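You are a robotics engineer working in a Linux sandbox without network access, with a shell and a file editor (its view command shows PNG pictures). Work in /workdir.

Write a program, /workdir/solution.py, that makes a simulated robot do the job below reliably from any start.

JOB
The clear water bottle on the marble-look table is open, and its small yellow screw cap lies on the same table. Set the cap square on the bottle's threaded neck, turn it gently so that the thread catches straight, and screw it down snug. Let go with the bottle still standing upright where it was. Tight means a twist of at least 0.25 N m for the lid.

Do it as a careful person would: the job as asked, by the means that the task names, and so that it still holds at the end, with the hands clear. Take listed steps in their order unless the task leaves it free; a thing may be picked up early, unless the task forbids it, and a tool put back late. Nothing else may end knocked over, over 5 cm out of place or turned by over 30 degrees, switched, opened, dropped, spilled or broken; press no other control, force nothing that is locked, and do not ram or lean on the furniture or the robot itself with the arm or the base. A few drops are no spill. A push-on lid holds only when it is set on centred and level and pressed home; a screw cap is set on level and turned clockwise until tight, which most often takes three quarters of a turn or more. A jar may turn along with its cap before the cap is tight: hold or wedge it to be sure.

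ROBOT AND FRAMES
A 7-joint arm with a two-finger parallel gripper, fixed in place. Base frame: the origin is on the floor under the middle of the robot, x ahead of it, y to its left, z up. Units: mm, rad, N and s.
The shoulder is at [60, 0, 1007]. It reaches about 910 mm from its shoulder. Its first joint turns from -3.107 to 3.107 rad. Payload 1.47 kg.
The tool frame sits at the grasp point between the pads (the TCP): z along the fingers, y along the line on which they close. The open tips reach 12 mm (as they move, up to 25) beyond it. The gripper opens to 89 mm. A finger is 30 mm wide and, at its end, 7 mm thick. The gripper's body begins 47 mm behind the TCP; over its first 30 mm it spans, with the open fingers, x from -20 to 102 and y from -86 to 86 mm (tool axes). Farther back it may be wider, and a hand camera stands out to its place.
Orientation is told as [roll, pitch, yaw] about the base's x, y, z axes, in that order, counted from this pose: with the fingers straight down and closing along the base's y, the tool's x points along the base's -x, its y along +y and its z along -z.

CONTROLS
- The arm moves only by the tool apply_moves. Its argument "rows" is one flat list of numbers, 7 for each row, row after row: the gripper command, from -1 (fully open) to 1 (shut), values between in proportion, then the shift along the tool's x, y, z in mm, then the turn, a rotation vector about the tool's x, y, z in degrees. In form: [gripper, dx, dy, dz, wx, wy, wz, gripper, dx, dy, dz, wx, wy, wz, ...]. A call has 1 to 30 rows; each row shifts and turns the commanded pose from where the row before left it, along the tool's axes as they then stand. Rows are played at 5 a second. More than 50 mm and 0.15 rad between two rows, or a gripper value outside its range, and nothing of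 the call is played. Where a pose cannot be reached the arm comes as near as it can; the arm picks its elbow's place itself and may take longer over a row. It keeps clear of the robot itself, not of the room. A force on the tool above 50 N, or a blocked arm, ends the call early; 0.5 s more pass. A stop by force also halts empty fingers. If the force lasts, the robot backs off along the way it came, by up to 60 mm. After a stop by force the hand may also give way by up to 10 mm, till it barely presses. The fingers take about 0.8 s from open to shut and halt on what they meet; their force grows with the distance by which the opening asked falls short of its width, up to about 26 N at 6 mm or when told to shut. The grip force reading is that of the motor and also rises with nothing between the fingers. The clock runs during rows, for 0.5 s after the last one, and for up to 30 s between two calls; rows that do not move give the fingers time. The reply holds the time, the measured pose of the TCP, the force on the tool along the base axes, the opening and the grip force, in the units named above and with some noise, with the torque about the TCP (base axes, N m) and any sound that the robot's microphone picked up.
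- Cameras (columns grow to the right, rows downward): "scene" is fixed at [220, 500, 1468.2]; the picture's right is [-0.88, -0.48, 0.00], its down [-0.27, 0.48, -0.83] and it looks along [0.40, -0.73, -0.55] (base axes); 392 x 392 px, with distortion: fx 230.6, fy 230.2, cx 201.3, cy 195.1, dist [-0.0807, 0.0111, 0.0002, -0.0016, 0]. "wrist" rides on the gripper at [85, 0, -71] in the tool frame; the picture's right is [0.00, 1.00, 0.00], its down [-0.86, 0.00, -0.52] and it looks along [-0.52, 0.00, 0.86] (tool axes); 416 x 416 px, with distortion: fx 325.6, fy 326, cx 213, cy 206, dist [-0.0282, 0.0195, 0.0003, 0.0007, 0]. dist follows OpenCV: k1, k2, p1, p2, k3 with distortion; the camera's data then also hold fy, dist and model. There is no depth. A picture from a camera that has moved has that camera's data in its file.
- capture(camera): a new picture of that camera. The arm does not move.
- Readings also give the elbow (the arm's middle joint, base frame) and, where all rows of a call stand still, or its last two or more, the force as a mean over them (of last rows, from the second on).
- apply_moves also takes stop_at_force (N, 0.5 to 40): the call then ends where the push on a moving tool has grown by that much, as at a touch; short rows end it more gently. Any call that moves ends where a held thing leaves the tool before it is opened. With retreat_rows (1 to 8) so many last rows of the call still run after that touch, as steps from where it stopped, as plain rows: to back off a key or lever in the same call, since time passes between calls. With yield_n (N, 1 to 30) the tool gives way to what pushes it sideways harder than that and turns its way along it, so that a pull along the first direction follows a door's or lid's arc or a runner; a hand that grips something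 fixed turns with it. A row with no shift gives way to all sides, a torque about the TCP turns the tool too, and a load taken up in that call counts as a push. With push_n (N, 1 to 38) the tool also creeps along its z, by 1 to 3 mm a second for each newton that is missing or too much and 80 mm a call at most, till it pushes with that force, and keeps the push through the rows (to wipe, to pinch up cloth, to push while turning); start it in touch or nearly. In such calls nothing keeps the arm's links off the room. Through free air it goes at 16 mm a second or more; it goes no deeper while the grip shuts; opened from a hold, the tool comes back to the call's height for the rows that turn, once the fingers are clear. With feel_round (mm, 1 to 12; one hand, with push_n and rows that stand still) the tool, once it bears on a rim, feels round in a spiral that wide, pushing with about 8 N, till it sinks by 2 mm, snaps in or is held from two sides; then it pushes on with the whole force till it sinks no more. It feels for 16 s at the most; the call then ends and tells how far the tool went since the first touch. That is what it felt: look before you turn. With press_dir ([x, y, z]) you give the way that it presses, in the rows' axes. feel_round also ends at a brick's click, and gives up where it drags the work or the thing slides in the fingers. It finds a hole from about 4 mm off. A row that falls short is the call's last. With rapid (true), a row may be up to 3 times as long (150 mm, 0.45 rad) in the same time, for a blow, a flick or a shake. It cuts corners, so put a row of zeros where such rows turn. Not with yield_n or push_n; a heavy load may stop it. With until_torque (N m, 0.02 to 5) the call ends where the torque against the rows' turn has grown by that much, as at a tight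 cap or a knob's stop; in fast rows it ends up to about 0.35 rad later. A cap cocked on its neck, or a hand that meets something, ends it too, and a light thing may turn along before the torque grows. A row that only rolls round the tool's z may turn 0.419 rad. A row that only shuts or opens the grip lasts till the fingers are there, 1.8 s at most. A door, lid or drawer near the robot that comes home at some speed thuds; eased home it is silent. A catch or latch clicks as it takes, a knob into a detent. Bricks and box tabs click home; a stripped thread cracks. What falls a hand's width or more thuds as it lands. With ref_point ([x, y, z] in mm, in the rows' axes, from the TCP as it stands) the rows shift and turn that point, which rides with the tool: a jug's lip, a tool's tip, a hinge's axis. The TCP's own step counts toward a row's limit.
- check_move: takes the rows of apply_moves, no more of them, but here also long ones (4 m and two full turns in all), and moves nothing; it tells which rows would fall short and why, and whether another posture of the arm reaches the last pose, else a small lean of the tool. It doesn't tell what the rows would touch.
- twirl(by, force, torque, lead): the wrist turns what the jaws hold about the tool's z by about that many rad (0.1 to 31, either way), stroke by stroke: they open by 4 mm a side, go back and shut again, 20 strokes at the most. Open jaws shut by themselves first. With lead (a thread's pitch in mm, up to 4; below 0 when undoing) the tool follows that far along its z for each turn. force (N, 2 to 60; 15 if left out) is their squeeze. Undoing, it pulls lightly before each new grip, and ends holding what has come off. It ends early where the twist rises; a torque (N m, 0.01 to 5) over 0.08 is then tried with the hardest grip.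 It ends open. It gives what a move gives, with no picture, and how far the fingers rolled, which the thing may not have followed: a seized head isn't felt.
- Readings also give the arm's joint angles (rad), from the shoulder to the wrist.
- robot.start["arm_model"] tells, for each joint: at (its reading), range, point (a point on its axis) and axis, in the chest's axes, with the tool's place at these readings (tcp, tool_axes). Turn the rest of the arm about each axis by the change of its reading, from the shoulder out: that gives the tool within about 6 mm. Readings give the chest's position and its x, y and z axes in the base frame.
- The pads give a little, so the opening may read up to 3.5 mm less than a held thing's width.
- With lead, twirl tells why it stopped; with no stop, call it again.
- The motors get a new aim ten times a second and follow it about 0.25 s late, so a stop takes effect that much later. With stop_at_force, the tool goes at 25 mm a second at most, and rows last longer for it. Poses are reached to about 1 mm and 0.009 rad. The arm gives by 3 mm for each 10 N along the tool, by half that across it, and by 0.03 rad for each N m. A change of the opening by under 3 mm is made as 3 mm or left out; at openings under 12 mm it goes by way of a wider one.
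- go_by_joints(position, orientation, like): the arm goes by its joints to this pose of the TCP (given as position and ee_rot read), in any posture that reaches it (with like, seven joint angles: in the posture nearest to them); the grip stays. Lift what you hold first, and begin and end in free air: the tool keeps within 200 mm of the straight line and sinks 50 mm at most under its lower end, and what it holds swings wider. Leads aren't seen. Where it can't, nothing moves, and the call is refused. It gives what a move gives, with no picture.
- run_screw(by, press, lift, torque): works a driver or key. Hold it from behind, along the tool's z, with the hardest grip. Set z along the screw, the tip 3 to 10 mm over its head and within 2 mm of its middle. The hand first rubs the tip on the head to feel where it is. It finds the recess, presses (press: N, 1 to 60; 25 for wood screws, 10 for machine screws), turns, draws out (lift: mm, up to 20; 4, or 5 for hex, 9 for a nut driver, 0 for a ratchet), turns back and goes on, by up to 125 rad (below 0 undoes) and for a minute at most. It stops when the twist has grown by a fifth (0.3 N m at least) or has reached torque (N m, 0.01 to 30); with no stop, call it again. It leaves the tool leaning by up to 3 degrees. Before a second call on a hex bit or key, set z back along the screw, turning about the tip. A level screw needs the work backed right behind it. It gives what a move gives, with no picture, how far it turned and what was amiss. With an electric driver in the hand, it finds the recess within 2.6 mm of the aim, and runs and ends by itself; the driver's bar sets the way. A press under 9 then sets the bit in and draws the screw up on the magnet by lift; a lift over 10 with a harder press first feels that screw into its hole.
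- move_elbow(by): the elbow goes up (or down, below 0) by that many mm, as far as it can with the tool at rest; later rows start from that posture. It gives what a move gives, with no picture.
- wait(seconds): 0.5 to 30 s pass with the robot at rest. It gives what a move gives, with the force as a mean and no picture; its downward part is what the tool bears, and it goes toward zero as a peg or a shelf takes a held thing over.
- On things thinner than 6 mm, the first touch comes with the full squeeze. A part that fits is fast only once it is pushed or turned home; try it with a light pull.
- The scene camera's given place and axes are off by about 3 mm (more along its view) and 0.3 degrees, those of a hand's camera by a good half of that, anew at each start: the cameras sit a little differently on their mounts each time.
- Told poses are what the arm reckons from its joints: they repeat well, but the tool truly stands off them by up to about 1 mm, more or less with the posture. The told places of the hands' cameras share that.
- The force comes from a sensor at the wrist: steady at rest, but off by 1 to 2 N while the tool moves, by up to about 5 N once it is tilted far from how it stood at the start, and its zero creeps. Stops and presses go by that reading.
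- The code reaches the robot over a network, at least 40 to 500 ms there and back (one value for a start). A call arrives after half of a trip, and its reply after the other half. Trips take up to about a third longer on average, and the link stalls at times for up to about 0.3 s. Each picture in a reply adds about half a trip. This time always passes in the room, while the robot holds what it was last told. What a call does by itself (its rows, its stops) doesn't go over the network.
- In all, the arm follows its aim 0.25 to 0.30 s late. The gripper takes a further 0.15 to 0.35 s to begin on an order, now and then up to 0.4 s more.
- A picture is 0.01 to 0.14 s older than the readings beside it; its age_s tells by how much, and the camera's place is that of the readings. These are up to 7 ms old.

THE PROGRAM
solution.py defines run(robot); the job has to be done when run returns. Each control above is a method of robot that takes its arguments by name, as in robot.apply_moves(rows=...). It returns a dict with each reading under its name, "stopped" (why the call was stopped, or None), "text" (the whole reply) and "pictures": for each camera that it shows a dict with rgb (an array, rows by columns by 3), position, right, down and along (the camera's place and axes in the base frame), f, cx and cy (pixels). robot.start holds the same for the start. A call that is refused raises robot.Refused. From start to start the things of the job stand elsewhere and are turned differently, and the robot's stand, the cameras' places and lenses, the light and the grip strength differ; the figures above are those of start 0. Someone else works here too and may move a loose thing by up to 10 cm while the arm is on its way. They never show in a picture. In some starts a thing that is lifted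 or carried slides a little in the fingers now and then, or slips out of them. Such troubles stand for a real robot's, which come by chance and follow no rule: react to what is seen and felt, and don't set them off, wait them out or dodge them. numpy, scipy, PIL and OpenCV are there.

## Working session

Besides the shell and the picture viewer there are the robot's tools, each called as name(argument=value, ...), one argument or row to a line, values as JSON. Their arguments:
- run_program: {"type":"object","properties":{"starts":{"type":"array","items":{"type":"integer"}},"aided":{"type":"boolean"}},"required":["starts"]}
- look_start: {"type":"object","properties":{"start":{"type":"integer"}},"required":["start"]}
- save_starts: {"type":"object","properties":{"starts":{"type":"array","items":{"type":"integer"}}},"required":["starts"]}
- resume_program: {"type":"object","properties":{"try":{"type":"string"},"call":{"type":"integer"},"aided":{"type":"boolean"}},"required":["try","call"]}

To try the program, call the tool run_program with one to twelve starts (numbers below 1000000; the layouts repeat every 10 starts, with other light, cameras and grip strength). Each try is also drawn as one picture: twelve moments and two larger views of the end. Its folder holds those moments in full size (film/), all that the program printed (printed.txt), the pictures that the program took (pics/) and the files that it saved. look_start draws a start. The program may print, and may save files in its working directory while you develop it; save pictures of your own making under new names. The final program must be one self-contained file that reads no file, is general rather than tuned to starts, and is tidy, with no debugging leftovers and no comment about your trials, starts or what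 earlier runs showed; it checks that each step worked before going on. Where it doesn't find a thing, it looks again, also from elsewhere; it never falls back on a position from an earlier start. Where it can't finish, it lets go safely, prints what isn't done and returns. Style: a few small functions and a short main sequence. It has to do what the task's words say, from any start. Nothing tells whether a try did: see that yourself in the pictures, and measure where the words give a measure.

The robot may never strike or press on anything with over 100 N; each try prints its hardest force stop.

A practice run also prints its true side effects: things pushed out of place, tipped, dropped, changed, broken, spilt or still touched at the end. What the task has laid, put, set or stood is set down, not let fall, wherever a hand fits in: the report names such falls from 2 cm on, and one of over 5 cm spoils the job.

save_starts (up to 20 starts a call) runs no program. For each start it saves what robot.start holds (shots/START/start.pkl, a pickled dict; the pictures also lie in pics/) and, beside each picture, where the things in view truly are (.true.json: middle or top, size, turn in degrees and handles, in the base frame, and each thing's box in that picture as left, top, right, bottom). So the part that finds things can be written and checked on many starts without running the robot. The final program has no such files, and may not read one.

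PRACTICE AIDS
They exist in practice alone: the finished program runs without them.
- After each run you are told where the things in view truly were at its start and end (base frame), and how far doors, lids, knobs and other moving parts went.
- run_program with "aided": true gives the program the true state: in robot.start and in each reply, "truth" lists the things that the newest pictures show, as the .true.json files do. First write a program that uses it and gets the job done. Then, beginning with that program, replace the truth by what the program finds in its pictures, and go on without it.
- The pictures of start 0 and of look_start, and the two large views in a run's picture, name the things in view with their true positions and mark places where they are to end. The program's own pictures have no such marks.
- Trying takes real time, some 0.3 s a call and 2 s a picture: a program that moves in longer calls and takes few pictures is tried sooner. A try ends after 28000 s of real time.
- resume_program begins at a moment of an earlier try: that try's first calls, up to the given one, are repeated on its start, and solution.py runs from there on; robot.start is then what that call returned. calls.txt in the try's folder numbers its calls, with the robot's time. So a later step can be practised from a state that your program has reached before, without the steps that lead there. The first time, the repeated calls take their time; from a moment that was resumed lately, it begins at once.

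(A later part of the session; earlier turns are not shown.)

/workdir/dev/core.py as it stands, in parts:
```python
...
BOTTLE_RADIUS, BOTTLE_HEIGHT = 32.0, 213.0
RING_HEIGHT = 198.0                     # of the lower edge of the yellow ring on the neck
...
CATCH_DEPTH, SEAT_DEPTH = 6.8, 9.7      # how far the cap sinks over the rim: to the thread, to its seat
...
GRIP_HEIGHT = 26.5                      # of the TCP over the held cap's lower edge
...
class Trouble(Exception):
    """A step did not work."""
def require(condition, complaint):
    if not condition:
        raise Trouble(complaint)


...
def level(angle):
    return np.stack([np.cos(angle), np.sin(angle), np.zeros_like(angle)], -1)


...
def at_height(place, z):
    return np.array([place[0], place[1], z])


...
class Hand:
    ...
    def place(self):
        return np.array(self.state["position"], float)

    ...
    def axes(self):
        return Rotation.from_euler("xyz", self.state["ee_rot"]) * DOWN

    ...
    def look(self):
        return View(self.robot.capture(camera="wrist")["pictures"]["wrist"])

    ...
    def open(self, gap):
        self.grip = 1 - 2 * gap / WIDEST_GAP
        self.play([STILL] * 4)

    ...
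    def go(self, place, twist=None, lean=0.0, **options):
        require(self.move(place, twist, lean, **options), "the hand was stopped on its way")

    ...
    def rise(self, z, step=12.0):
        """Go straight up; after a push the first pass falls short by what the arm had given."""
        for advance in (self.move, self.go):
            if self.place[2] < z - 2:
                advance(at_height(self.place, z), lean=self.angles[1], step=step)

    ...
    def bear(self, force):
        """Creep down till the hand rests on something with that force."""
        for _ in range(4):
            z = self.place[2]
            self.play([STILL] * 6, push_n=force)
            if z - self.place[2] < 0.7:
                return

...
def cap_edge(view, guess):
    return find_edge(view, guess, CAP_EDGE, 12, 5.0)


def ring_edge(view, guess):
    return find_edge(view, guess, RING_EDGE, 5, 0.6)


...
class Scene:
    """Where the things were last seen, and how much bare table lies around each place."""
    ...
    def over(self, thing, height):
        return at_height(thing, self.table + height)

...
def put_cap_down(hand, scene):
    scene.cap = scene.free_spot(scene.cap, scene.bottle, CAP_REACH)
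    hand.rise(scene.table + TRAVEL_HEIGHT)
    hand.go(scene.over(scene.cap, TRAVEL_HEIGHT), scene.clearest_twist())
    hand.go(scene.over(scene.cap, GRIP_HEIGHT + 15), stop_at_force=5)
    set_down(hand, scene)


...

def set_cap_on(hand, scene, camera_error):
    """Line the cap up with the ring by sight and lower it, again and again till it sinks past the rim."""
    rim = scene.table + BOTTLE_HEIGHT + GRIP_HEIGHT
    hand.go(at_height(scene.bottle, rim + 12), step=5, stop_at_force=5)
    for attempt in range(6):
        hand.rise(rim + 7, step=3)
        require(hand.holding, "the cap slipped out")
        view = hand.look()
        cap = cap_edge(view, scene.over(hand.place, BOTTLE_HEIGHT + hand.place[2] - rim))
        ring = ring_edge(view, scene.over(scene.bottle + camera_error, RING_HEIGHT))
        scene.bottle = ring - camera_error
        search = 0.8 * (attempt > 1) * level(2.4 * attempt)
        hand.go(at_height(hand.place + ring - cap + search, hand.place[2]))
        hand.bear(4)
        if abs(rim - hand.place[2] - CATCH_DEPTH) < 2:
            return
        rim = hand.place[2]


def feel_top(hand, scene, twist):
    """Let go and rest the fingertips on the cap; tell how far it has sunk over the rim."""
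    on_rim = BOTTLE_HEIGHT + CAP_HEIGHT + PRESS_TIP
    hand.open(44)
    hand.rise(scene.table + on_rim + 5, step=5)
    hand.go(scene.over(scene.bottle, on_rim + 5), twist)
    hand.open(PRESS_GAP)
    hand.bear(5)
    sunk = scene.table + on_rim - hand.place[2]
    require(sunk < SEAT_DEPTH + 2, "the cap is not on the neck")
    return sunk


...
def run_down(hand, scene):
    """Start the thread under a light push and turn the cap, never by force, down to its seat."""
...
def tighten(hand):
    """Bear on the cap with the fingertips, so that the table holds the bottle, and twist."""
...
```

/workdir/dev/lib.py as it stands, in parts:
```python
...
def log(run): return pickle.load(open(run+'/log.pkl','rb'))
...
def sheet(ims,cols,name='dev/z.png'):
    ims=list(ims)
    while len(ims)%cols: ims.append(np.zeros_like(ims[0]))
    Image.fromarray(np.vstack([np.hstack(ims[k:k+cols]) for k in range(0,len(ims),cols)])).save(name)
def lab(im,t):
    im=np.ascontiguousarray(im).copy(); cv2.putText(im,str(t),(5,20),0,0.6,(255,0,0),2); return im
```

```bash
cd /workdir; cat dev/trace.py dev/mk.sh dev/tr.sh dev/stat.py dev/inhand.py dev/lib.py; ls runs | tail -20
```

```text
# ---- development tracer ----
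import pickle as _pickle, traceback as _tb
_out = []
_log = []
def _say(*a):
    _out.append(' '.join(str(x) for x in a))
def _fmt(v):
    if isinstance(v, np.ndarray): return str(np.round(v, 2).tolist())
    if isinstance(v, (float, np.floating)): return str(round(float(v), 3))
    if isinstance(v, (tuple, list)): return '(' + ', '.join(_fmt(x) for x in v) + ')'
    if isinstance(v, (int, str, bool, type(None))): return str(v)
    return '.'
class _Proxy:
    def __init__(s, robot):
        s._r = robot; s.start = robot.start; s.Refused = robot.Refused; s.n = 0; s.last = robot.start; s.truth = None
        _log.append(('start', robot.start, robot.start))
    def __getattr__(s, name):
        def call(**kw):
            s.n += 1
            try:
                r = getattr(s._r, name)(**kw)
            except s.Refused as e:
                _say(s.n, name, 'REFUSED', e); raise
            if 'position' in r: s.last = r
            _log.append((name, r, s.last))
            opts = {k: v for k, v in kw.items() if k not in ('rows', 'ref_point', 'position', 'orientation', 'like', 'camera')}
            if 'position' in r:
                known = ('chest', 'elbow', 'joint', 'time', 'position', 'ee_rot', 'wrist_', 'grip', 'mean')
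                extra = ' '.join(l for l in r['text'].split('\n') if not l.startswith(known))
                _say(' ', s.n, name[:5], len(kw.get('rows', [])) // 7, opts or '', 't', r['time'], r['position'], r['ee_rot'], 'j7', r['joint angles'][6], 'F', r['wrist_force'], 'T', r['wrist_torque'], 'w', r['grip_width'], r['gripper_force'], extra)
            else:
                _say(' ', s.n, name)
            t = [(t['name'][:5], t['centre'], t['yaw'], t['tilt']) for t in r.get('truth') or [] if t['name'] in ('lid', 'water bottle')]
            if t and t != s.truth: _say('        truth', t); s.truth = t
            return r
        return call
def _wrap(name):
    f = globals()[name]
    def g(*a, **k):
        if name not in _quiet: _say('>', name, _fmt(a))
        try: r = f(*a, **k)
        except Exception as e:
            _say('!', name, repr(e)); raise
        _say('<', name, _fmt(a) if name in _quiet else '', '=', _fmt(r)); return r
    globals()[name] = g
_quiet = ('find_table', 'find_cap', 'find_ring', 'find_edge')
for _n in _quiet + ('feel_top', 'set_down', 'carry', 'move_bottle', 'take_cap', 'measure_neck', 'set_cap_on', 'regrip', 'run_down', 'tighten', 'flip_cap', 'put_cap_down', 'cap_bottle', 'leave_in_place'):
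    if _n in globals(): _wrap(_n)
_run = run
def run(robot):
    try:
        _run(_Proxy(robot))
    except Exception as e:
        _say(_tb.format_exc()); print('CRASH', repr(e))
    open('trace.txt', 'w').write('\n'.join(_out) + '\n')
    _pickle.dump(_log, open('log.pkl', 'wb'))
#!/bin/sh
cd /workdir/dev; cat core.py $1 trace.py > /workdir/solution.py
#!/bin/sh
grep -v "capture$" /workdir/runs/$1/trace.txt | grep -v "^< best" | sed 's/, /,/g; s/apply //' | cut -c1-${2:-210}
import sys,re,pickle,numpy as np,glob
for d in sys.argv[1:]:
    if not glob.glob(d+'/log.pkl'): print(d,'NO LOG'); continue
    t=open(d+'/trace.txt').read()
    l=pickle.load(open(d+'/log.pkl','rb'))
    felt=re.findall(r'< feel_top\s+= ([-\d.]+)',t)
    tq=re.findall(r" 8 \{'push_n': 38\}.*? T \[.*?, .*?, (.*?)\]",t)
    att=[len(re.findall(r'14\.5, 12',x)) for x in re.findall(r'> set_cap_on(.*?)[<!] set_cap_on',t,re.S)]
    tr=[r.get('truth') for _,r,_ in l if r.get('truth')]
    b=[x for T in tr for x in T if x['name']=='water bottle']; c=[x for T in tr for x in T if x['name']=='lid']
    extra=''
    if b and c: extra='bottle moved %.0f spin %.0f maxtilt %d lid %s'%(np.linalg.norm(np.subtract(b[0]['centre'],b[-1]['centre'])),(b[-1]['yaw']-b[0]['yaw']+180)%360-180,max(x['tilt'] for x in b),c[-1]['centre'])
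    print(d.split('/')[-1],'t',l[-1][2]['time'],'att',att,'felt',felt,'T',tq,extra,'|',open(d+'/printed.txt').read().strip().replace('\n',' / '))
import sys
from lib import *
from core import *
for run in sys.argv[1:]:
    out=[];last=None
    for n,(tag,r,s) in enumerate(log(run)):
        t=[t for t in r.get('truth') or [] if t['name']=='lid']
        if not t or not 20<s['grip_width']<35 or s['gripper_force']<10: continue
        R=Rotation.from_euler('xyz',s['ee_rot'])*DOWN
        q=R.inv().apply(np.array(t[0]['centre'])-s['position'])
        if np.abs(q).max()>60: continue
        if last is None or np.linalg.norm(q-last)>1.8: out.append((n,s['time'],q.round(1).tolist(),t[0]['tilt'])); last=q
    print(run,out)
import pickle,numpy as np,cv2,glob
from PIL import Image
def log(run): return pickle.load(open(run+'/log.pkl','rb'))
def pics(run): return [r['pictures']['wrist'] for t,r,s in log(run) if r.get('pictures') and 'wrist' in r['pictures']]
def sheet(ims,cols,name='dev/z.png'):
    ims=list(ims)
    while len(ims)%cols: ims.append(np.zeros_like(ims[0]))
    Image.fromarray(np.vstack([np.hstack(ims[k:k+cols]) for k in range(0,len(ims),cols)])).save(name)
def lab(im,t):
    im=np.ascontiguousarray(im).copy(); cv2.putText(im,str(t),(5,20),0,0.6,(255,0,0),2); return im
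029_start27
029_start28
029_start29
029_start30
029_start31
030_start25
031_start31
032_start9
033_start25
033_start29
033_start31
033_start32
033_start33
033_start34
033_start35
033_start36
033_start37
033_start38
033_start39
033_start4
```

```bash
cd /workdir; dev/tr.sh 033_start31 230 | sed -n 1,175p
```

```text
> cap_bottle (.,.)
  1 3  t 1.2 [388.8,-50.2,1300.0] [-0.002,0.0,0.0] j7 2.482 F [0.2,0.0,-0.2] T [0.0,0.03,0.0] w 88.9 0.2 
        truth [('water',[662.0,392.0,986.0],-17.0,0)]
  2 4  t 2.7 [388.8,-50.1,1299.8] [0.0,0.0,0.0] j7 2.482 F [0.2,-0.1,-0.3] T [0.01,0.03,0.0] w 88.9 0.1 
  3 go_by 0  t 6.9 [197.6,353.9,1399.6] [0.0,0.871,-1.941] j7 -0.017 F [0.1,0.2,0.1] T [-0.04,0.01,-0.03] w 88.9 0.1 
< find_table ((.)) = None
  5 go_by 0  t 8.6 [324.7,272.1,1399.9] [-0.007,0.869,-2.348] j7 -0.01 F [-0.1,0.1,0.2] T [-0.04,0.02,-0.04] w 88.9 0.0 
< find_table ((.,.)) = None
  7 go_by 0  t 10.3 [410.3,147.8,1399.8] [0.003,0.873,-2.735] j7 -0.01 F [0.0,0.0,0.3] T [-0.04,0.04,-0.03] w 88.9 0.1 
< find_table ((.,.,.)) = 879.775
< find_cap (.,1083.075) = None
< find_cap (.,879.775) = None
< find_ring (.,[249.91,491.12,1077.77],360) = None
< find_cap (.,1083.075) = None
< find_cap (.,879.775) = [671.97,179.99,879.77]
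< find_ring (.,[424.8,378.1,1077.77],360) = [660.8,394.1,1077.77]
< find_cap (.,1083.075) = None
< find_cap (.,879.775) = [672.02,180.02,879.77]
< find_ring (.,[544.62,205.75,1077.77],360) = [660.62,393.75,1077.77]
> move_bottle (.,.,[510.71,283.92,1077.77])
  9 21  t 17.2 [648.3,385.7,1213.4] [-0.005,0.745,-2.569] j7 0.035 F [0.1,-0.2,0.0] T [0.0,0.02,0.0] w 88.9 0.1 
        truth [('water',[662.0,392.0,986.0],-17.0,0),('lid',[672.0,177.0,886.0],-45.0,0)]
  10 4  t 19.3 [648.3,385.5,1213.4] [-0.005,0.745,-2.569] j7 0.035 F [0.1,-0.2,0.1] T [0.0,0.04,0.01] w 69.8 0.1 
  11 4 {'stop_at_force': 6} t 22.5 [648.0,385.4,1154.4] [0.005,0.749,-2.562] j7 0.044 F [0.1,-0.1,0.4] T [-0.03,0.06,0.01] w 69.8 0.1 
< find_ring (.,[660.7,393.92,1077.77],40) = [660.7,391.92,1077.77]
  13 22 {'stop_at_force': 5} t 27.8 [648.9,383.1,1092.5] [0.0,0.757,-2.557] j7 0.028 F [0.0,0.0,0.4] T [-0.05,0.04,-0.02] w 69.8 0.0 
  14 4  t 29.9 [648.9,383.1,1092.5] [0.0,0.757,-2.557] j7 0.028 F [0.1,0.0,0.3] T [-0.05,0.05,-0.02] w 37.8 0.0 
  15 4  t 32.0 [648.9,383.1,1092.5] [0.0,0.757,-2.557] j7 0.028 F [0.1,-0.1,0.4] T [-0.02,0.11,-0.01] w 26.1 24.1 
        truth [('water',[662.0,392.0,987.0],-17.0,0),('lid',[672.0,177.0,886.0],-45.0,0)]
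> carry (.,.,[-150.13,-107.8,0.0])
  16 8  t 34.3 [649.8,383.2,1103.9] [0.0,0.754,-2.566] j7 0.044 F [-0.1,0.0,-4.0] T [-0.07,0.07,-0.03] w 26.1 23.6 
        truth [('water',[663.0,392.0,998.0],-18.0,0),('lid',[672.0,177.0,886.0],-45.0,0)]
  17 25 {'stop_at_force': 2.5} t 42.6 [498.1,275.8,1104.9] [-0.005,0.756,-2.585] j7 -0.065 F [0.1,0.2,-3.7] T [-0.1,0.12,-0.04] w 26.1 23.9 
        truth [('water',[512.0,284.0,998.0],-16.0,0),('lid',[672.0,177.0,886.0],-45.0,0)]
> set_down (.,.)
  18 27 {'stop_at_force': 3} t 46.1 [498.9,275.3,1093.3] [-0.005,0.757,-2.587] j7 -0.07 F [0.3,0.1,-2.2] T [-0.03,0.04,-0.04] w 26.1 24.0 stopped in row 14: the force on the tool changed by as much as was asked; the commanded pose
        truth [('water',[513.0,283.0,987.0],-16.0,0),('lid',[672.0,177.0,886.0],-45.0,0)]
  19 4  t 48.4 [497.8,275.7,1093.1] [-0.002,0.759,-2.585] j7 -0.066 F [0.1,0.1,0.3] T [-0.04,0.06,-0.02] w 70.6 0.1 
        truth [('water',[513.0,283.0,986.0],-16.0,0),('lid',[672.0,177.0,886.0],-45.0,0)]
  20 7  t 50.4 [498.6,275.2,1163.1] [-0.003,0.759,-2.585] j7 -0.058 F [-0.1,-0.1,0.2] T [-0.03,0.02,-0.02] w 70.6 0.1 
< set_down  = None
< carry  = None
< move_bottle  = None
> take_cap (.,.)
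  21 15  t 54.1 [672.2,180.5,1162.1] [-0.129,0.181,2.821] j7 0.602 F [0.0,-0.3,0.3] T [0.02,0.0,-0.01] w 70.6 0.0 
  22 4  t 56.0 [672.2,180.5,1162.1] [-0.129,0.181,2.821] j7 0.602 F [-0.1,-0.2,0.3] T [0.02,-0.01,-0.01] w 55.4 0.0 
  23 10 {'stop_at_force': 6} t 63.4 [672.1,180.2,1000.1] [-0.003,0.005,2.833] j7 0.604 F [0.2,-0.1,0.0] T [0.01,0.04,-0.01] w 55.4 0.0 
< find_cap (.,879.775) = [669.82,178.41,879.77]
  25 14 {'stop_at_force': 5} t 67.1 [670.2,177.7,939.8] [0.004,-0.005,2.833] j7 0.602 F [0.2,-0.3,0.1] T [0.04,0.03,0.0] w 55.4 0.0 
< find_cap (.,879.775) = [670.51,177.71,879.77]
  27 6 {'stop_at_force': 5} t 69.2 [669.9,177.6,916.2] [-0.004,0.005,2.824] j7 0.611 F [0.3,-0.1,0.1] T [0.02,0.04,0.0] w 55.4 0.0 
  28 29 {'stop_at_force': 3} t 72.8 [671.0,177.8,902.3] [-0.002,0.003,2.824] j7 0.611 F [0.0,-0.4,0.9] T [0.0,0.06,-0.01] w 55.8 0.4 stopped in row 15: the force on the tool changed by as much as was asked; the commanded pose now 
  29 3  t 74.1 [670.9,177.7,906.5] [-0.004,0.005,2.824] j7 0.611 F [0.2,-0.3,0.0] T [0.05,0.03,-0.01] w 55.4 0.1 
< find_edge (.,[670.51,177.71,880.3],14.5,12,5.0) = [671.41,177.41,880.3]
  31 2  t 75.4 [671.2,177.7,906.6] [0.004,-0.005,2.824] j7 0.611 F [0.3,-0.1,-0.1] T [0.02,0.05,0.0] w 55.4 0.0 
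  32 4  t 77.3 [671.2,177.7,906.5] [0.004,-0.005,2.824] j7 0.611 F [0.2,-0.2,-0.1] T [0.04,0.04,0.0] w 38.2 0.1 
  33 4  t 79.4 [671.2,177.7,906.5] [0.004,-0.005,2.824] j7 0.611 F [0.3,-0.1,-0.1] T [0.02,0.04,-0.01] w 30.8 24.3 
        truth [('water',[513.0,283.0,986.0],-16.0,0),('lid',[672.0,177.0,887.0],-45.0,0)]
< take_cap  = None
> measure_neck (.,.)
  34 23  t 84.7 [671.0,177.3,1163.3] [-0.122,0.183,2.812] j7 0.607 F [0.2,-0.1,0.0] T [0.01,0.04,0.0] w 30.8 24.1 
        truth [('water',[513.0,283.0,986.0],-16.0,0),('lid',[676.0,178.0,1144.0],-46.0,13)]
  35 11  t 87.6 [510.6,284.0,1163.0] [0.0,0.003,-3.019] j7 0.469 F [0.3,-0.4,0.0] T [0.05,0.05,-0.01] w 30.8 23.8 
        truth [('water',[513.0,283.0,986.0],-16.0,0),('lid',[511.0,284.0,1150.0],-19.0,1)]
        truth [('water',[513.0,283.0,986.0],-16.0,0),('lid',[512.0,284.0,1150.0],-19.0,1)]
< find_ring (.,[510.71,283.92,1078.3],40) = [512.71,283.92,1078.3]
< find_edge (.,[512.71,283.92,1078.3],14.8,5,0.6) = [511.4,284.23,1078.3]
  37 30  t 94.5 [511.0,284.2,1163.3] [0.005,0.002,0.119] j7 -2.608 F [0.0,0.0,0.0] T [0.01,0.01,-0.01] w 30.8 23.9 
        truth [('water',[513.0,283.0,986.0],-16.0,0),('lid',[510.0,284.0,1152.0],161.0,1)]
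< find_ring (.,[511.4,284.23,1078.3],40) = [513.4,284.23,1078.3]
< find_edge (.,[513.4,284.23,1078.3],14.8,5,0.6) = [512.4,283.23,1078.3]
< measure_neck  = [0.5,-0.5,0.0]
> set_cap_on (.,.,[0.5,-0.5,0.0])
  39 8 {'stop_at_force': 5} t 97.0 [511.7,283.4,1132.0] [0.0,-0.005,0.117] j7 -2.618 F [0.1,0.0,0.0] T [0.0,0.01,0.0] w 30.8 24.0 
        truth [('water',[513.0,283.0,986.0],-16.0,0),('lid',[511.0,283.0,1121.0],161.0,0)]
< find_edge (.,[511.7,283.4,1105.5],14.5,12,5.0) = [517.0,284.0,1105.5]
< find_edge (.,[512.4,283.23,1078.3],14.8,5,0.6) = [512.2,283.12,1078.3]
  41 2  t 98.5 [507.0,282.4,1132.2] [0.0,0.007,0.127] j7 -2.627 F [0.1,-0.3,0.0] T [0.04,0.02,-0.01] w 30.8 23.4 
        truth [('water',[513.0,283.0,986.0],-16.0,0),('lid',[506.0,282.0,1121.0],161.0,1)]
  42 6 {'push_n': 4} t 100.4 [507.0,282.6,1121.9] [0.0,0.005,0.126] j7 -2.628 F [0.2,-0.1,0.0] T [0.02,0.02,0.0] w 30.8 24.0 
        truth [('water',[513.0,283.0,986.0],-16.0,0),('lid',[506.0,282.0,1110.0],161.0,1)]
  43 6 {'push_n': 4} t 102.3 [506.9,282.7,1111.2] [0.0,0.005,0.126] j7 -2.632 F [0.3,-0.1,0.0] T [0.01,0.03,-0.01] w 30.8 23.9 
        truth [('water',[513.0,283.0,986.0],-16.0,0),('lid',[506.0,282.0,1100.0],161.0,1)]
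  44 6 {'push_n': 4} t 104.2 [507.0,282.9,1111.1] [0.0,0.0,0.126] j7 -2.632 F [-0.4,-0.7,4.2] T [0.0,-0.01,-0.01] w 30.8 23.9 
        truth [('water',[513.0,283.0,987.0],-16.0,0),('lid',[506.0,283.0,1100.0],161.0,1)]
< set_cap_on  = None
> run_down (.,.)
> feel_top (.,.,2.7)
  45 4  t 106.5 [507.0,282.9,1111.1] [0.0,0.0,0.126] j7 -2.632 F [0.3,-0.1,0.0] T [0.02,0.05,-0.01] w 44.1 0.1 heard: thud
        truth [('water',[513.0,283.0,986.0],-16.0,0),('lid',[462.0,284.0,886.0],6.0,180)]
  46 7  t 108.6 [507.1,282.0,1133.9] [0.0,0.0,0.126] j7 -2.627 F [0.0,-0.2,-0.1] T [0.03,-0.01,-0.01] w 44.1 0.0 
  47 2  t 109.6 [506.9,282.1,1137.1] [0.0,0.0,0.126] j7 -2.627 F [0.2,-0.1,0.0] T [0.02,0.02,-0.01] w 44.1 0.1 
  48 2  t 110.7 [511.7,283.7,1136.6] [0.0,0.0,0.117] j7 -2.615 F [0.2,-0.2,0.2] T [0.03,0.02,-0.01] w 44.1 0.1 
  49 4  t 112.6 [511.7,283.6,1136.6] [0.0,0.0,0.117] j7 -2.615 F [0.1,-0.2,0.1] T [0.02,0.01,-0.01] w 21.1 0.1 
  50 6 {'push_n': 5} t 114.5 [511.8,283.5,1123.3] [0.0,0.0,0.117] j7 -2.618 F [0.4,-0.2,0.0] T [0.03,0.06,0.0] w 21.1 0.1 
  51 6 {'push_n': 5} t 116.4 [511.9,283.8,1117.3] [0.0,-0.002,0.117] j7 -2.62 F [-0.7,-0.4,5.6] T [-0.02,0.0,-0.02] w 21.1 0.2 
  52 6 {'push_n': 5} t 118.2 [511.8,283.7,1116.9] [0.0,-0.002,0.117] j7 -2.62 F [0.1,-0.3,4.1] T [0.02,0.0,0.0] w 21.1 0.0 
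! feel_top Trouble('the cap is not on the neck')
! run_down Trouble('the cap is not on the neck')
! cap_bottle Trouble('the cap is not on the neck')
> cap_bottle (.,.)
  53 9  t 120.7 [512.1,283.9,1297.5] [0.138,-0.281,0.096] j7 -2.62 F [0.1,-0.1,-0.1] T [0.0,0.02,-0.01] w 21.1 0.1 
  54 2  t 121.8 [512.1,284.0,1300.2] [0.136,-0.281,0.096] j7 -2.616 F [0.3,-0.1,0.0] T [0.0,0.06,0.0] w 21.1 0.0 
  55 4  t 124.1 [512.1,283.9,1300.3] [0.138,-0.281,0.096] j7 -2.616 F [0.2,-0.1,0.1] T [-0.01,0.04,-0.01] w 88.5 0.2 
  56 go_by 0  t 127.9 [197.4,354.3,1400.1] [-0.002,0.868,-1.944] j7 -0.012 F [0.2,0.3,0.0] T [-0.05,0.02,-0.02] w 88.5 0.1 
        truth [('water',[513.0,283.0,986.0],-16.0,0)]
  58 go_by 0  t 129.4 [325.0,272.7,1399.7] [0.002,0.869,-2.34] j7 -0.014 F [-0.2,0.2,0.2] T [-0.06,0.0,-0.06] w 88.5 0.0 
  60 go_by 0  t 131.1 [410.2,147.1,1400.3] [-0.004,0.868,-2.744] j7 -0.005 F [0.0,0.0,0.0] T [-0.02,0.02,-0.02] w 88.5 0.0 
< find_cap (.,1083.6) = None
< find_cap (.,880.3) = None
< find_ring (.,[249.17,489.6,1078.3],360) = None
< find_cap (.,1083.6) = None
< find_cap (.,880.3) = [463.05,286.77,880.3]
< find_ring (.,[426.21,377.26,1078.3],360) = [510.21,285.26,1078.3]
< find_cap (.,1083.6) = None
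< find_cap (.,880.3) = [462.41,286.82,880.3]
< find_ring (.,[542.7,205.54,1078.3],360) = [510.7,283.54,1078.3]
> move_bottle (.,.,[560.46,174.4,1078.3])
  62 14  t 136.2 [498.3,276.8,1213.7] [0.009,0.752,-2.569] j7 -0.042 F [-0.2,-0.1,0.2] T [-0.02,0.02,-0.02] w 88.5 0.1 
        truth [('water',[513.0,283.0,986.0],-16.0,0),('lid',[462.0,284.0,886.0],6.0,180)]
  63 4  t 138.2 [498.3,276.7,1213.8] [0.009,0.752,-2.569] j7 -0.042 F [-0.1,-0.1,0.2] T [-0.01,0.02,-0.01] w 69.4 0.1 
  64 4 {'stop_at_force': 6} t 141.5 [497.4,276.5,1155.1] [-0.002,0.749,-2.585] j7 -0.038 F [-0.1,-0.1,0.3] T [-0.03,0.03,-0.02] w 69.4 0.1 
< find_ring (.,[510.46,284.4,1078.3],40) = [512.46,284.4,1078.3]
  66 22 {'stop_at_force': 5} t 146.8 [500.0,276.2,1094.0] [-0.002,0.749,-2.576] j7 -0.068 F [0.1,-0.1,0.2] T [-0.02,0.04,-0.01] w 69.4 0.1 
  67 4  t 148.9 [500.0,276.2,1094.1] [-0.002,0.749,-2.576] j7 -0.068 F [0.0,-0.1,0.2] T [-0.02,0.03,-0.02] w 37.4 0.0 
  68 4  t 150.8 [500.0,276.2,1094.1] [-0.003,0.749,-2.578] j7 -0.068 F [0.3,-0.3,0.3] T [0.01,0.07,-0.01] w 26.1 24.0 
        truth [('water',[513.0,284.0,987.0],-16.0,0),('lid',[462.0,284.0,886.0],6.0,180)]
> carry (.,.,[46.54,-106.95,0.0])
  69 8  t 153.1 [500.1,275.9,1105.5] [-0.004,0.747,-2.586] j7 -0.051 F [0.2,-0.1,-4.2] T [-0.03,0.08,0.0] w 26.1 23.9 
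        truth [('water',[513.0,283.0,998.0],-17.0,0),('lid',[462.0,284.0,886.0],6.0,180)]
  70 16 {'stop_at_force': 2.5} t 158.6 [547.1,169.0,1106.9] [0.005,0.756,-2.801] j7 -0.014 F [0.2,-0.2,-4.0] T [-0.02,0.11,0.01] w 26.1 24.2 
        truth [('water',[562.0,173.0,1000.0],-29.0,1),('lid',[462.0,284.0,886.0],6.0,180)]
> set_down (.,.)
  71 27 {'stop_at_force': 3} t 162.2 [547.1,169.7,1094.2] [0.005,0.756,-2.801] j7 -0.012 F [0.0,-0.1,-2.5] T [-0.01,0.06,0.0] w 26.1 23.5 stopped in row 15: the force on the tool changed by as much as was asked; the commanded pose
        truth [('water',[562.0,174.0,987.0],-29.0,1),('lid',[462.0,284.0,886.0],6.0,180)]
  72 4  t 164.5 [546.4,169.4,1094.1] [-0.003,0.752,-2.807] j7 -0.017 F [0.2,-0.2,0.3] T [-0.01,0.06,0.01] w 69.4 0.1 
        truth [('water',[563.0,173.0,986.0],-29.0,0),('lid',[462.0,284.0,886.0],6.0,180)]
  73 7  t 166.6 [546.1,169.7,1163.7] [-0.003,0.752,-2.807] j7 -0.016 F [0.1,-0.4,-0.1] T [0.02,0.01,0.02] w 69.4 0.1 
< set_down  = None
< carry  = None
< move_bottle  = None
> take_cap (.,.)
  74 15  t 170.2 [463.9,287.3,1161.9] [0.006,-0.004,-2.126] j7 -0.382 F [0.3,-0.5,0.0] T [0.07,0.04,-0.01] w 69.4 0.0 
  75 4  t 172.1 [464.0,287.2,1161.9] [0.006,-0.004,-2.126] j7 -0.382 F [0.3,-0.5,0.0] T [0.08,0.04,-0.01] w 55.0 0.1 
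  76 10 {'stop_at_force': 6} t 179.5 [462.2,287.1,1000.3] [-0.003,-0.003,-2.126] j7 -0.391 F [0.1,-0.1,0.1] T [0.01,0.01,0.0] w 55.0 0.1 
< find_cap (.,880.3) = None
! take_cap Trouble('the cap is no longer where it was')
! cap_bottle Trouble('the cap is no longer where it was')
> cap_bottle (.,.)
  78 13  t 183.0 [461.1,285.9,1299.6] [0.084,0.208,-2.117] j7 -0.375 F [-0.1,-0.2,-0.1] T [0.02,-0.01,-0.01] w 55.0 0.1 
  79 4  t 185.1 [461.1,285.8,1299.4] [0.084,0.208,-2.117] j7 -0.375 F [-0.1,-0.2,-0.2] T [0.03,-0.02,-0.01] w 88.9 0.0 
  80 go_by 0  t 186.9 [197.7,353.9,1400.1] [0.009,0.867,-1.937] j7 -0.017 F [0.0,0.0,-0.1] T [-0.01,0.0,-0.03] w 88.9 0.0 
        truth [('water',[563.0,173.0,986.0],-29.0,0)]
  82 go_by 0  t 188.6 [325.0,272.2,1399.7] [0.003,0.867,-2.342] j7 -0.009 F [-0.2,0.0,-0.1] T [-0.02,-0.01,-0.04] w 88.9 0.1 
  84 go_by 0  t 190.1 [409.7,147.9,1400.2] [-0.004,0.869,-2.739] j7 -0.012 F [0.0,-0.2,-0.1] T [-0.01,0.01,-0.01] w 88.9 0.1 
< find_cap (.,1083.6) = None
< find_cap (.,880.3) = None
< find_ring (.,[251.23,488.92,1078.3],360) = None
< find_cap (.,1083.6) = None
< find_cap (.,880.3) = [462.6,286.66,880.3]
< find_ring (.,[425.64,376.28,1078.3],360) = [561.64,176.28,1078.3]
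< find_cap (.,1083.6) = None
< find_cap (.,880.3) = [462.96,286.78,880.3]
< find_ring (.,[542.5,206.07,1078.3],360) = [562.5,174.07,1078.3]
> take_cap (.,.)
  86 15  t 195.6 [464.6,286.1,1162.5] [0.0,-0.003,-2.726] j7 0.218 F [0.0,-0.6,-0.2] T [0.1,0.0,0.0] w 88.9 0.0 
        truth [('water',[563.0,173.0,986.0],-29.0,0),('lid',[462.0,284.0,886.0],6.0,180)]
  87 4  t 197.7 [464.7,286.1,1162.8] [0.0,-0.002,-2.726] j7 0.216 F [0.0,-0.5,-0.2] T [0.08,0.0,0.0] w 55.0 0.1 
  88 10 {'stop_at_force': 6} t 205.1 [463.3,286.9,1000.0] [0.0,-0.002,-2.726] j7 0.213 F [0.1,-0.3,0.0] T [0.04,0.01,0.0] w 55.0 0.0 
< find_cap (.,880.3) = [458.98,284.02,880.3]
  90 13 {'stop_at_force': 5} t 208.6 [459.7,283.7,940.0] [0.007,0.003,-2.726] j7 0.225 F [0.0,-0.3,0.0] T [0.04,-0.01,0.0] w 55.0 0.1 
< find_cap (.,880.3) = [458.99,283.41,880.3]
  92 6 {'stop_at_force': 5} t 210.7 [458.9,283.2,916.4] [-0.005,0.004,-2.726] j7 0.218 F [0.0,-0.2,-0.1] T [0.03,-0.01,0.0] w 55.0 0.1 
  93 29 {'stop_at_force': 3} t 214.4 [459.0,283.5,902.2] [-0.003,0.002,-2.728] j7 0.223 F [-0.3,-0.3,0.6] T [0.01,0.01,-0.01] w 55.0 0.1 stopped in row 15: the force on the tool changed by as much as was asked; the commanded pose 
  94 3  t 215.7 [459.0,283.6,906.3] [0.009,0.0,-2.727] j7 0.234 F [0.0,-0.3,-0.3] T [0.04,-0.01,0.0] w 55.0 0.0 
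```

```bash
cd /workdir; dev/tr.sh 033_start31 230 | grep -n -i "^!\|stop\|put_cap\|heard" | grep -v "stop_at_force" | head -80; PYTHONPATH=dev python dev/inhand.py runs/033_* runs/029_* runs/028_*
```

```text
89:  45 4  t 106.5 [507.0,282.9,1111.1] [0.0,0.0,0.126] j7 -2.632 F [0.3,-0.1,0.0] T [0.02,0.05,-0.01] w 44.1 0.1 heard: thud
98:! feel_top Trouble('the cap is not on the neck')
99:! run_down Trouble('the cap is not on the neck')
100:! cap_bottle Trouble('the cap is not on the neck')
147:! take_cap Trouble('the cap is no longer where it was')
148:! cap_bottle Trouble('the cap is no longer where it was')
287:! run_down Trouble('the cap is not square on the neck')
288:! cap_bottle Trouble('the cap is not square on the neck')
413:! run_down Trouble('the cap is not square on the neck')
414:! cap_bottle Trouble('the cap is not square on the neck')
537:! run_down Trouble('the cap is not square on the neck')
538:! cap_bottle Trouble('the cap is not square on the neck')
661:! run_down Trouble('the cap is not square on the neck')
662:! cap_bottle Trouble('the cap is not square on the neck')
783:! run_down Trouble('the cap is not square on the neck')
784:! cap_bottle Trouble('the cap is not square on the neck')
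786:> put_cap_down (.,.)
789:  405 30  t 719.7 [462.3,279.7,1162.8] [0.002,-0.004,-2.633] j7 0.124 F [0.1,0.1,-0.3] T [0.0,0.0,0.0] w 0.0 18.2 heard: thud stopped in row 30: the held thing left the tool; the commanded pose is now the measured one
791:! put_cap_down Trouble('the hand was stopped on its way')
792:! leave_in_place Trouble('the hand was stopped on its way')
831:! carry Trouble('what was carried slipped or met something')
832:! move_bottle Trouble('what was carried slipped or met something')
833:! leave_in_place Trouble('what was carried slipped or met something')Traceback (most recent call last):
  File "/workdir/dev/inhand.py", line 2, in <module>
    from lib import *
  File "/workdir/dev/lib.py", line 1, in <module>
    import pickle,numpy as np,cv2,glob
ModuleNotFoundError: No module named 'cv2'
```

```bash
cd /workdir/dev; python inhand.py ../runs/033_* ../runs/029_* ../runs/028_* 2>&1 | cut -c1-900
```

```text
../runs/033_start25 [(33, 76.4, [-0.8, 0.3, 19.1], 0), (80, 171.9, [2.8, -0.8, 19.6], 0), (115, 243.7, [7.5, 0.2, 13.6], 0)]
../runs/033_start29 [(20, 43.9, [-2.7, -0.1, 20.2], 0), (44, 95.7, [-0.9, -0.2, 20.3], 0), (60, 139.2, [-0.3, 2.0, 29.2], 0)]
../runs/033_start31 [(33, 79.4, [1.1, 0.3, 19.5], 0), (35, 87.6, [0.4, 0.0, 13.0], 1), (37, 94.5, [1.0, -0.1, 11.3], 1), (98, 221.0, [3.3, 0.7, 20.4], 180), (153, 308.2, [1.6, -0.2, 19.4], 179), (215, 409.4, [-0.6, -0.2, 19.5], 180)]
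../runs/033_start32 [(21, 39.8, [0.4, -0.0, 19.9], 0)]
../runs/033_start33 [(21, 49.6, [0.9, 0.3, 19.5], 0)]
../runs/033_start34 [(21, 41.9, [-1.1, 0.8, 20.1], 0), (30, 62.0, [-1.6, -0.6, 21.1], 0), (64, 111.1, [-0.1, 0.1, 19.7], 0)]
../runs/033_start35 [(33, 77.2, [-0.7, -0.3, 19.4], 0), (93, 199.7, [8.2, 0.2, 12.2], 1)]
../runs/033_start36 [(20, 40.2, [0.9, 1.2, 19.8], 0), (24, 56.6, [0.6, -0.9, 20.3], 0)]
../runs/033_start37 [(33, 90.2, [0.6, 0.5, 19.0], 0), (81, 204.8, [-1.6, 0.5, 29.0], 0), (106, 262.2, [7.3, -0.1, 13.8], 0)]
../runs/033_start38 [(33, 70.2, [-0.4, -0.1, 19.6], 0), (57, 116.2, [2.0, 0.5, 20.0], 0), (104, 199.8, [7.7, -0.3, 13.8], 0)]
../runs/033_start39 [(21, 39.7, [-2.2, 0.4, 20.9], 0), (45, 86.5, [0.6, -0.2, 19.9], 0)]
../runs/033_start4 [(21, 43.1, [-3.0, -0.2, 18.2], 0), (75, 153.4, [-1.0, -0.4, 19.4], 0), (88, 188.9, [-0.5, 1.3, 29.4], 0)]
../runs/029_start20 [(20, 37.5, [1.3, 0.2, 20.3], 0), (48, 93.3, [2.1, 0.7, 18.6], 1)]
../runs/029_start21 [(47, 115.6, [1.8, -0.3, 19.5], 0), (71, 164.2, [-1.3, 0.4, 18.8], 1), (109, 247.8, [9.9, -1.1, 14.4], 0)]
../runs/029_start22 [(20, 37.1, [-1.1, 0.2, 19.6], 0)]
../runs/029_start23 [(20, 45.5, [-1.4, 0.5, 20.3], 0), (46, 101.0, [0.2, -0.4, 20.2], 0)]
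../runs/029_start24 [(20, 41.1, [0.8, 0.6, 19.8], 0), (37, 72.2, [1.5, -1.0, 20.4], 0)]
../runs/029_start25 [(50, 106.5, [-0.2, 0.6, 19.4], 0), (51, 109.9, [-1.5, 0.4, 16.1], 18), (60, 126.8, [-1.3, -0.3, 14.3], 0), (81, 160.2, [2.2, -0.5, 18.8], 0), (114, 229.3, [7.1, 0.1, 10.7], 0)]
../runs/029_start26 [(20, 38.9, [-3.2, -0.1, 20.3], 0), (24, 52.0, [-1.6, 0.9, 16.7], 0), (51, 90.7, [-0.5, -0.0, 20.2], 0), (64, 122.0, [-0.8, -0.6, 31.0], 0)]
../runs/029_start27 [(32, 72.1, [-1.9, -0.6, 19.3], 0), (57, 119.2, [-0.2, 0.0, 19.5], 0), (91, 185.8, [8.3, -0.5, 12.8], 0)]
../runs/029_start28 [(31, 66.4, [-2.6, -0.7, 19.8], 0), (56, 113.6, [2.9, 0.2, 19.2], 0), (93, 188.8, [8.3, -0.8, 11.9], 0)]
Traceback (most recent call last):
  File "/workdir/dev/inhand.py", line 6, in <module>
    for n,(tag,r,s) in enumerate(log(run)):
                                 ~~~^^^^^
  File "/workdir/dev/lib.py", line 3, in log
    def log(run): return pickle.load(open(run+'/log.pkl','rb'))
                                     ~~~~^^^^^^^^^^^^^^^^^^^^^
FileNotFoundError: [Errno 2] No such file or directory: '../runs/029_start29/log.pkl'
```

```bash
cd /workdir/dev; cat x2.py; cat > p1.py <<'E'
from lib import *
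l=log('../runs/033_start31')
ims=[lab(cv2.resize(l[n][1]['pictures']['wrist']['rgb'],None,fx=1.2,fy=1.2),n) for n in (30,36,38,40,89,91,95) if l[n][1].get('pictures')]
sheet(ims,4,'z.png')
E
python p1.py
```

```text
def run(robot):
    hand = Hand(robot)
    hand.open(89)
    hand.rise(1300)
    for out, z, lean in ((320, 1400, 0.45), (480, 1300, 0.95)):
        for azimuth in np.arange(1.2, -1.3, -0.4):
            hand.swing(at_height(SHOULDER + out * level(azimuth), z), lean)
            hand.look()
    for i in range(30):
        robot.wait(seconds=30)
```

View /workdir/dev/z.png

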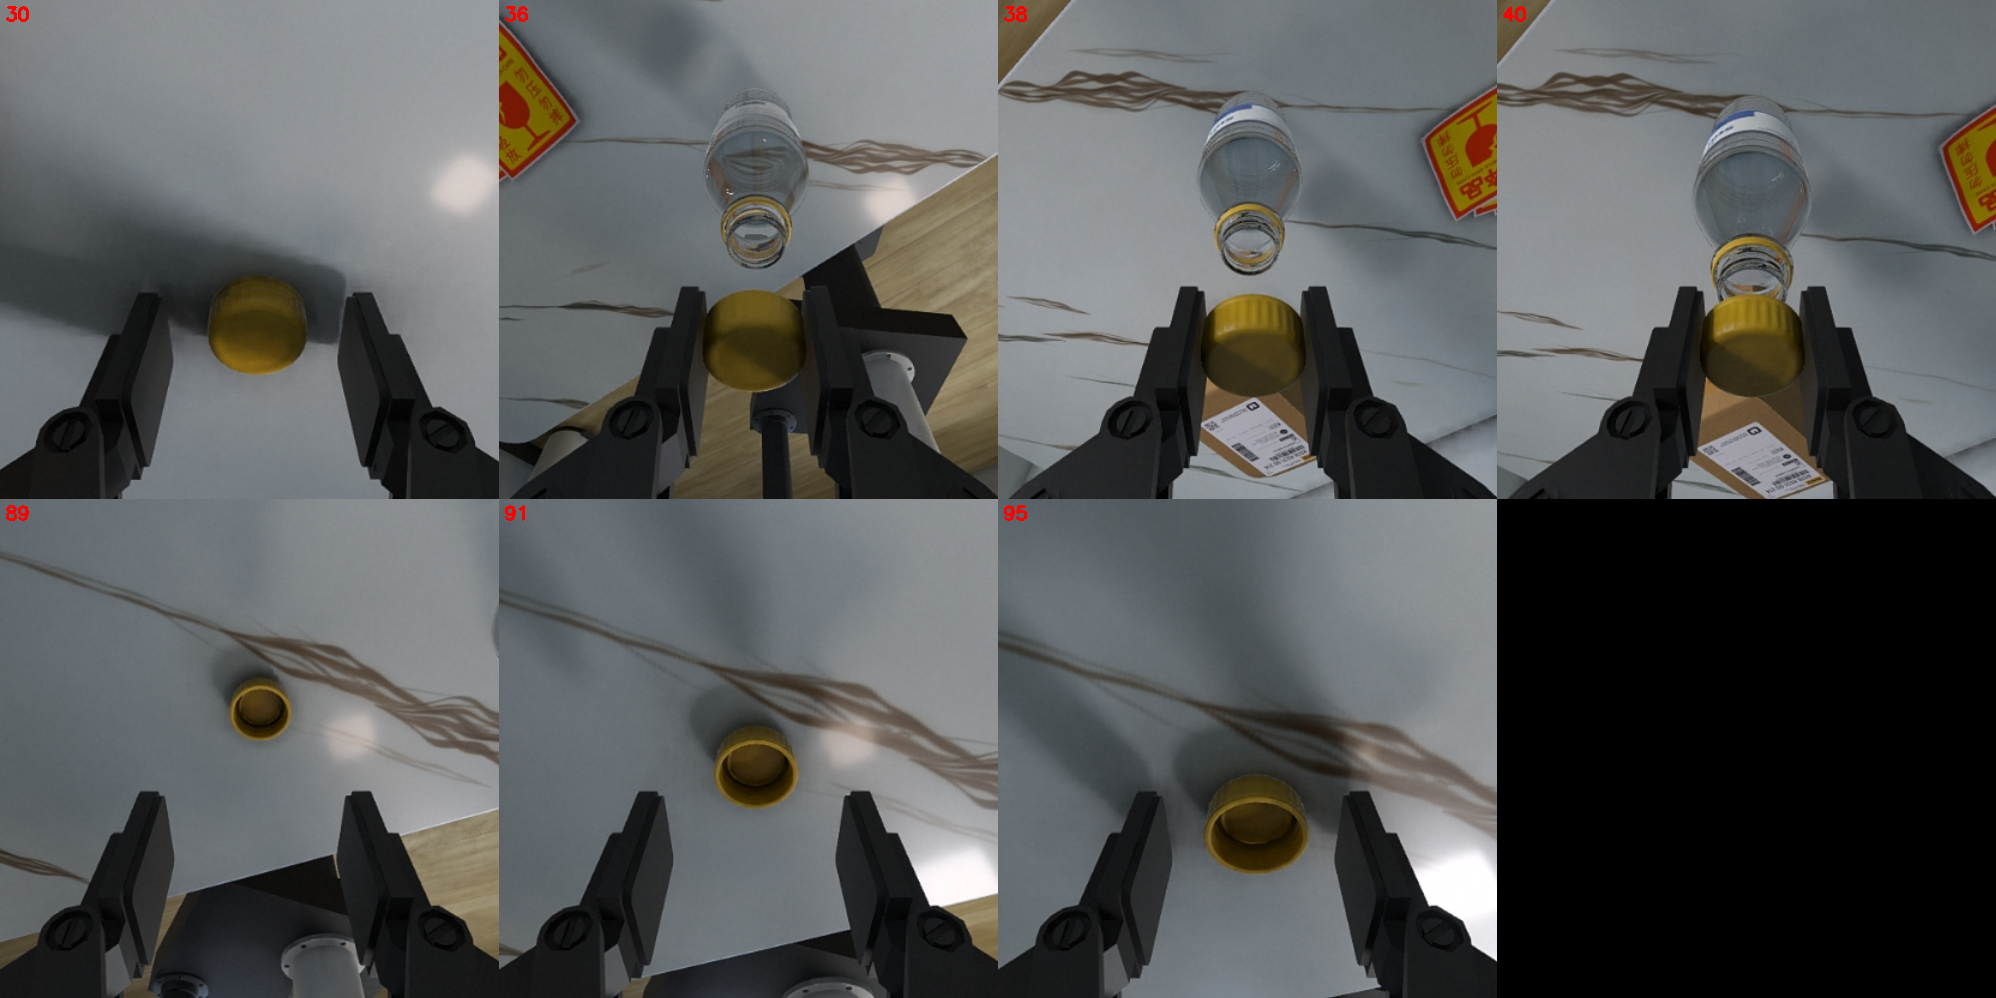

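```bash
cd /workdir/dev; cp core.py core_v3.py; python - <<'E'
s=open('core.py').read()
a=s.index('def set_cap_on'); b=s.index('def feel_top')
s=s[:a]+'''def set_cap_on(hand, scene, camera_error):
    """Rest the cap on the rim, a little to one side; line it up by sight till it sinks past the rim."""
    aside = scene.bottle + hand.axes.apply([-5, 0, 0])
    hand.go(scene.over(aside, BOTTLE_HEIGHT + GRIP_HEIGHT + 10), step=5, stop_at_force=5)
    hand.bear(4)
    for attempt in range(6):
        require(hand.holding, "the cap slipped out")
        rested, view = hand.place, hand.look()
        cap = cap_edge(view, scene.over(rested, BOTTLE_HEIGHT))
        ring = ring_edge(view, scene.over(scene.bottle + camera_error, RING_HEIGHT))
        scene.bottle = ring - camera_error
        search = 0.8 * (attempt > 1) * level(2.4 * attempt)
        hand.rise(rested[2] + CATCH_DEPTH + 2, step=3)
        hand.go(at_height(rested + ring - cap + search, hand.place[2]))
        hand.bear(4)
        if hand.holding and abs(rested[2] - hand.place[2] - CATCH_DEPTH) < 2:
            return
    put_cap_down(hand, scene)
    raise Trouble("the cap does not go over the neck")


'''+s[b:]
open('core.py','w').write(s)
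E
cat > x3.py <<'E'

def run(robot):
    hand, scene = Hand(robot), Scene()
    hand.grip = 1.0
    scene.table, scene.table_felt = 880.3, True
    scene.bottle = np.array([511.9, 283.73, 1078.3])
    set_cap_on(hand, scene, np.array([0.5, -0.5, 0]))
    run_down(hand, scene)
    tighten(hand)
    hand.rise(1200); hand.open(80); hand.look()
E
./mk.sh x3.py
```

```text
(no output)
```

resume_program(
  try="033_start31",
  call=38,
  aided=true,
)

```text
start 31: the program ran to its end; ended at 186 s after 49 calls; force stops 0; side effects: water was pushed out of place; picture: runs/034_start31/film.png
truly, at the start (base frame, mm): water bottle middle [662.0, 392.0, 986.0], turned -17.0 degrees
truly, at the end (base frame, mm): water bottle middle [513.0, 283.0, 986.0], turned -31.0 degrees; lid middle [513.0, 283.0, 1090.0], turned -111.0 degrees; white backing paper middle [506.0, 504.0, 884.0], its own corners [[433.0, 509.0, 885.0], [501.0, 432.0, 897.0], [579.0, 499.0, 890.0], [511.0, 577.0, 884.0]], 100% lying open; fragile sticker middle [506.0, 504.0, 884.0], its own corners [[436.0, 509.0, 885.0], [501.0, 436.0, 897.0], [576.0, 499.0, 889.0], [511.0, 574.0, 883.0]], 100% lying open; white backing paper middle [496.0, 521.0, 883.0], its own corners [[423.0, 531.0, 886.0], [486.0, 449.0, 889.0], [569.0, 511.0, 886.0], [506.0, 594.0, 885.0]], 100% lying open; fragile sticker middle [496.0, 521.0, 883.0], its own corners [[426.0, 531.0, 886.0], [486.0, 452.0, 888.0], [566.0, 512.0, 886.0], [505.0, 591.0, 885.0]], 100% lying open; white backing paper middle [504.0, 540.0, 883.0], its own corners [[434.0, 563.0, 885.0], [481.0, 470.0, 884.0], [573.0, 518.0, 886.0], [526.0, 610.0, 888.0]], 100% lying open; fragile sticker middle [504.0, 540.0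, 883.0], its own corners [[436.0, 562.0, 885.0], [482.0, 473.0, 884.0], [571.0, 519.0, 886.0], [525.0, 607.0, 888.0]], 100% lying open; small parcel middle [820.0, 325.0, 927.0], turned -47.0 degrees; white backing paper middle [502.0, 569.0, 884.0], its own corners [[523.0, 638.0, 896.0], [432.0, 589.0, 891.0], [481.0, 499.0, 881.0], [572.0, 548.0, 887.0]], 100% lying open; fragile sticker middle [502.0, 569.0, 884.0], its own corners [[522.0, 635.0, 895.0], [435.0, 588.0, 890.0], [482.0, 501.0, 881.0], [570.0, 548.0, 887.0]], 100% lying open
```

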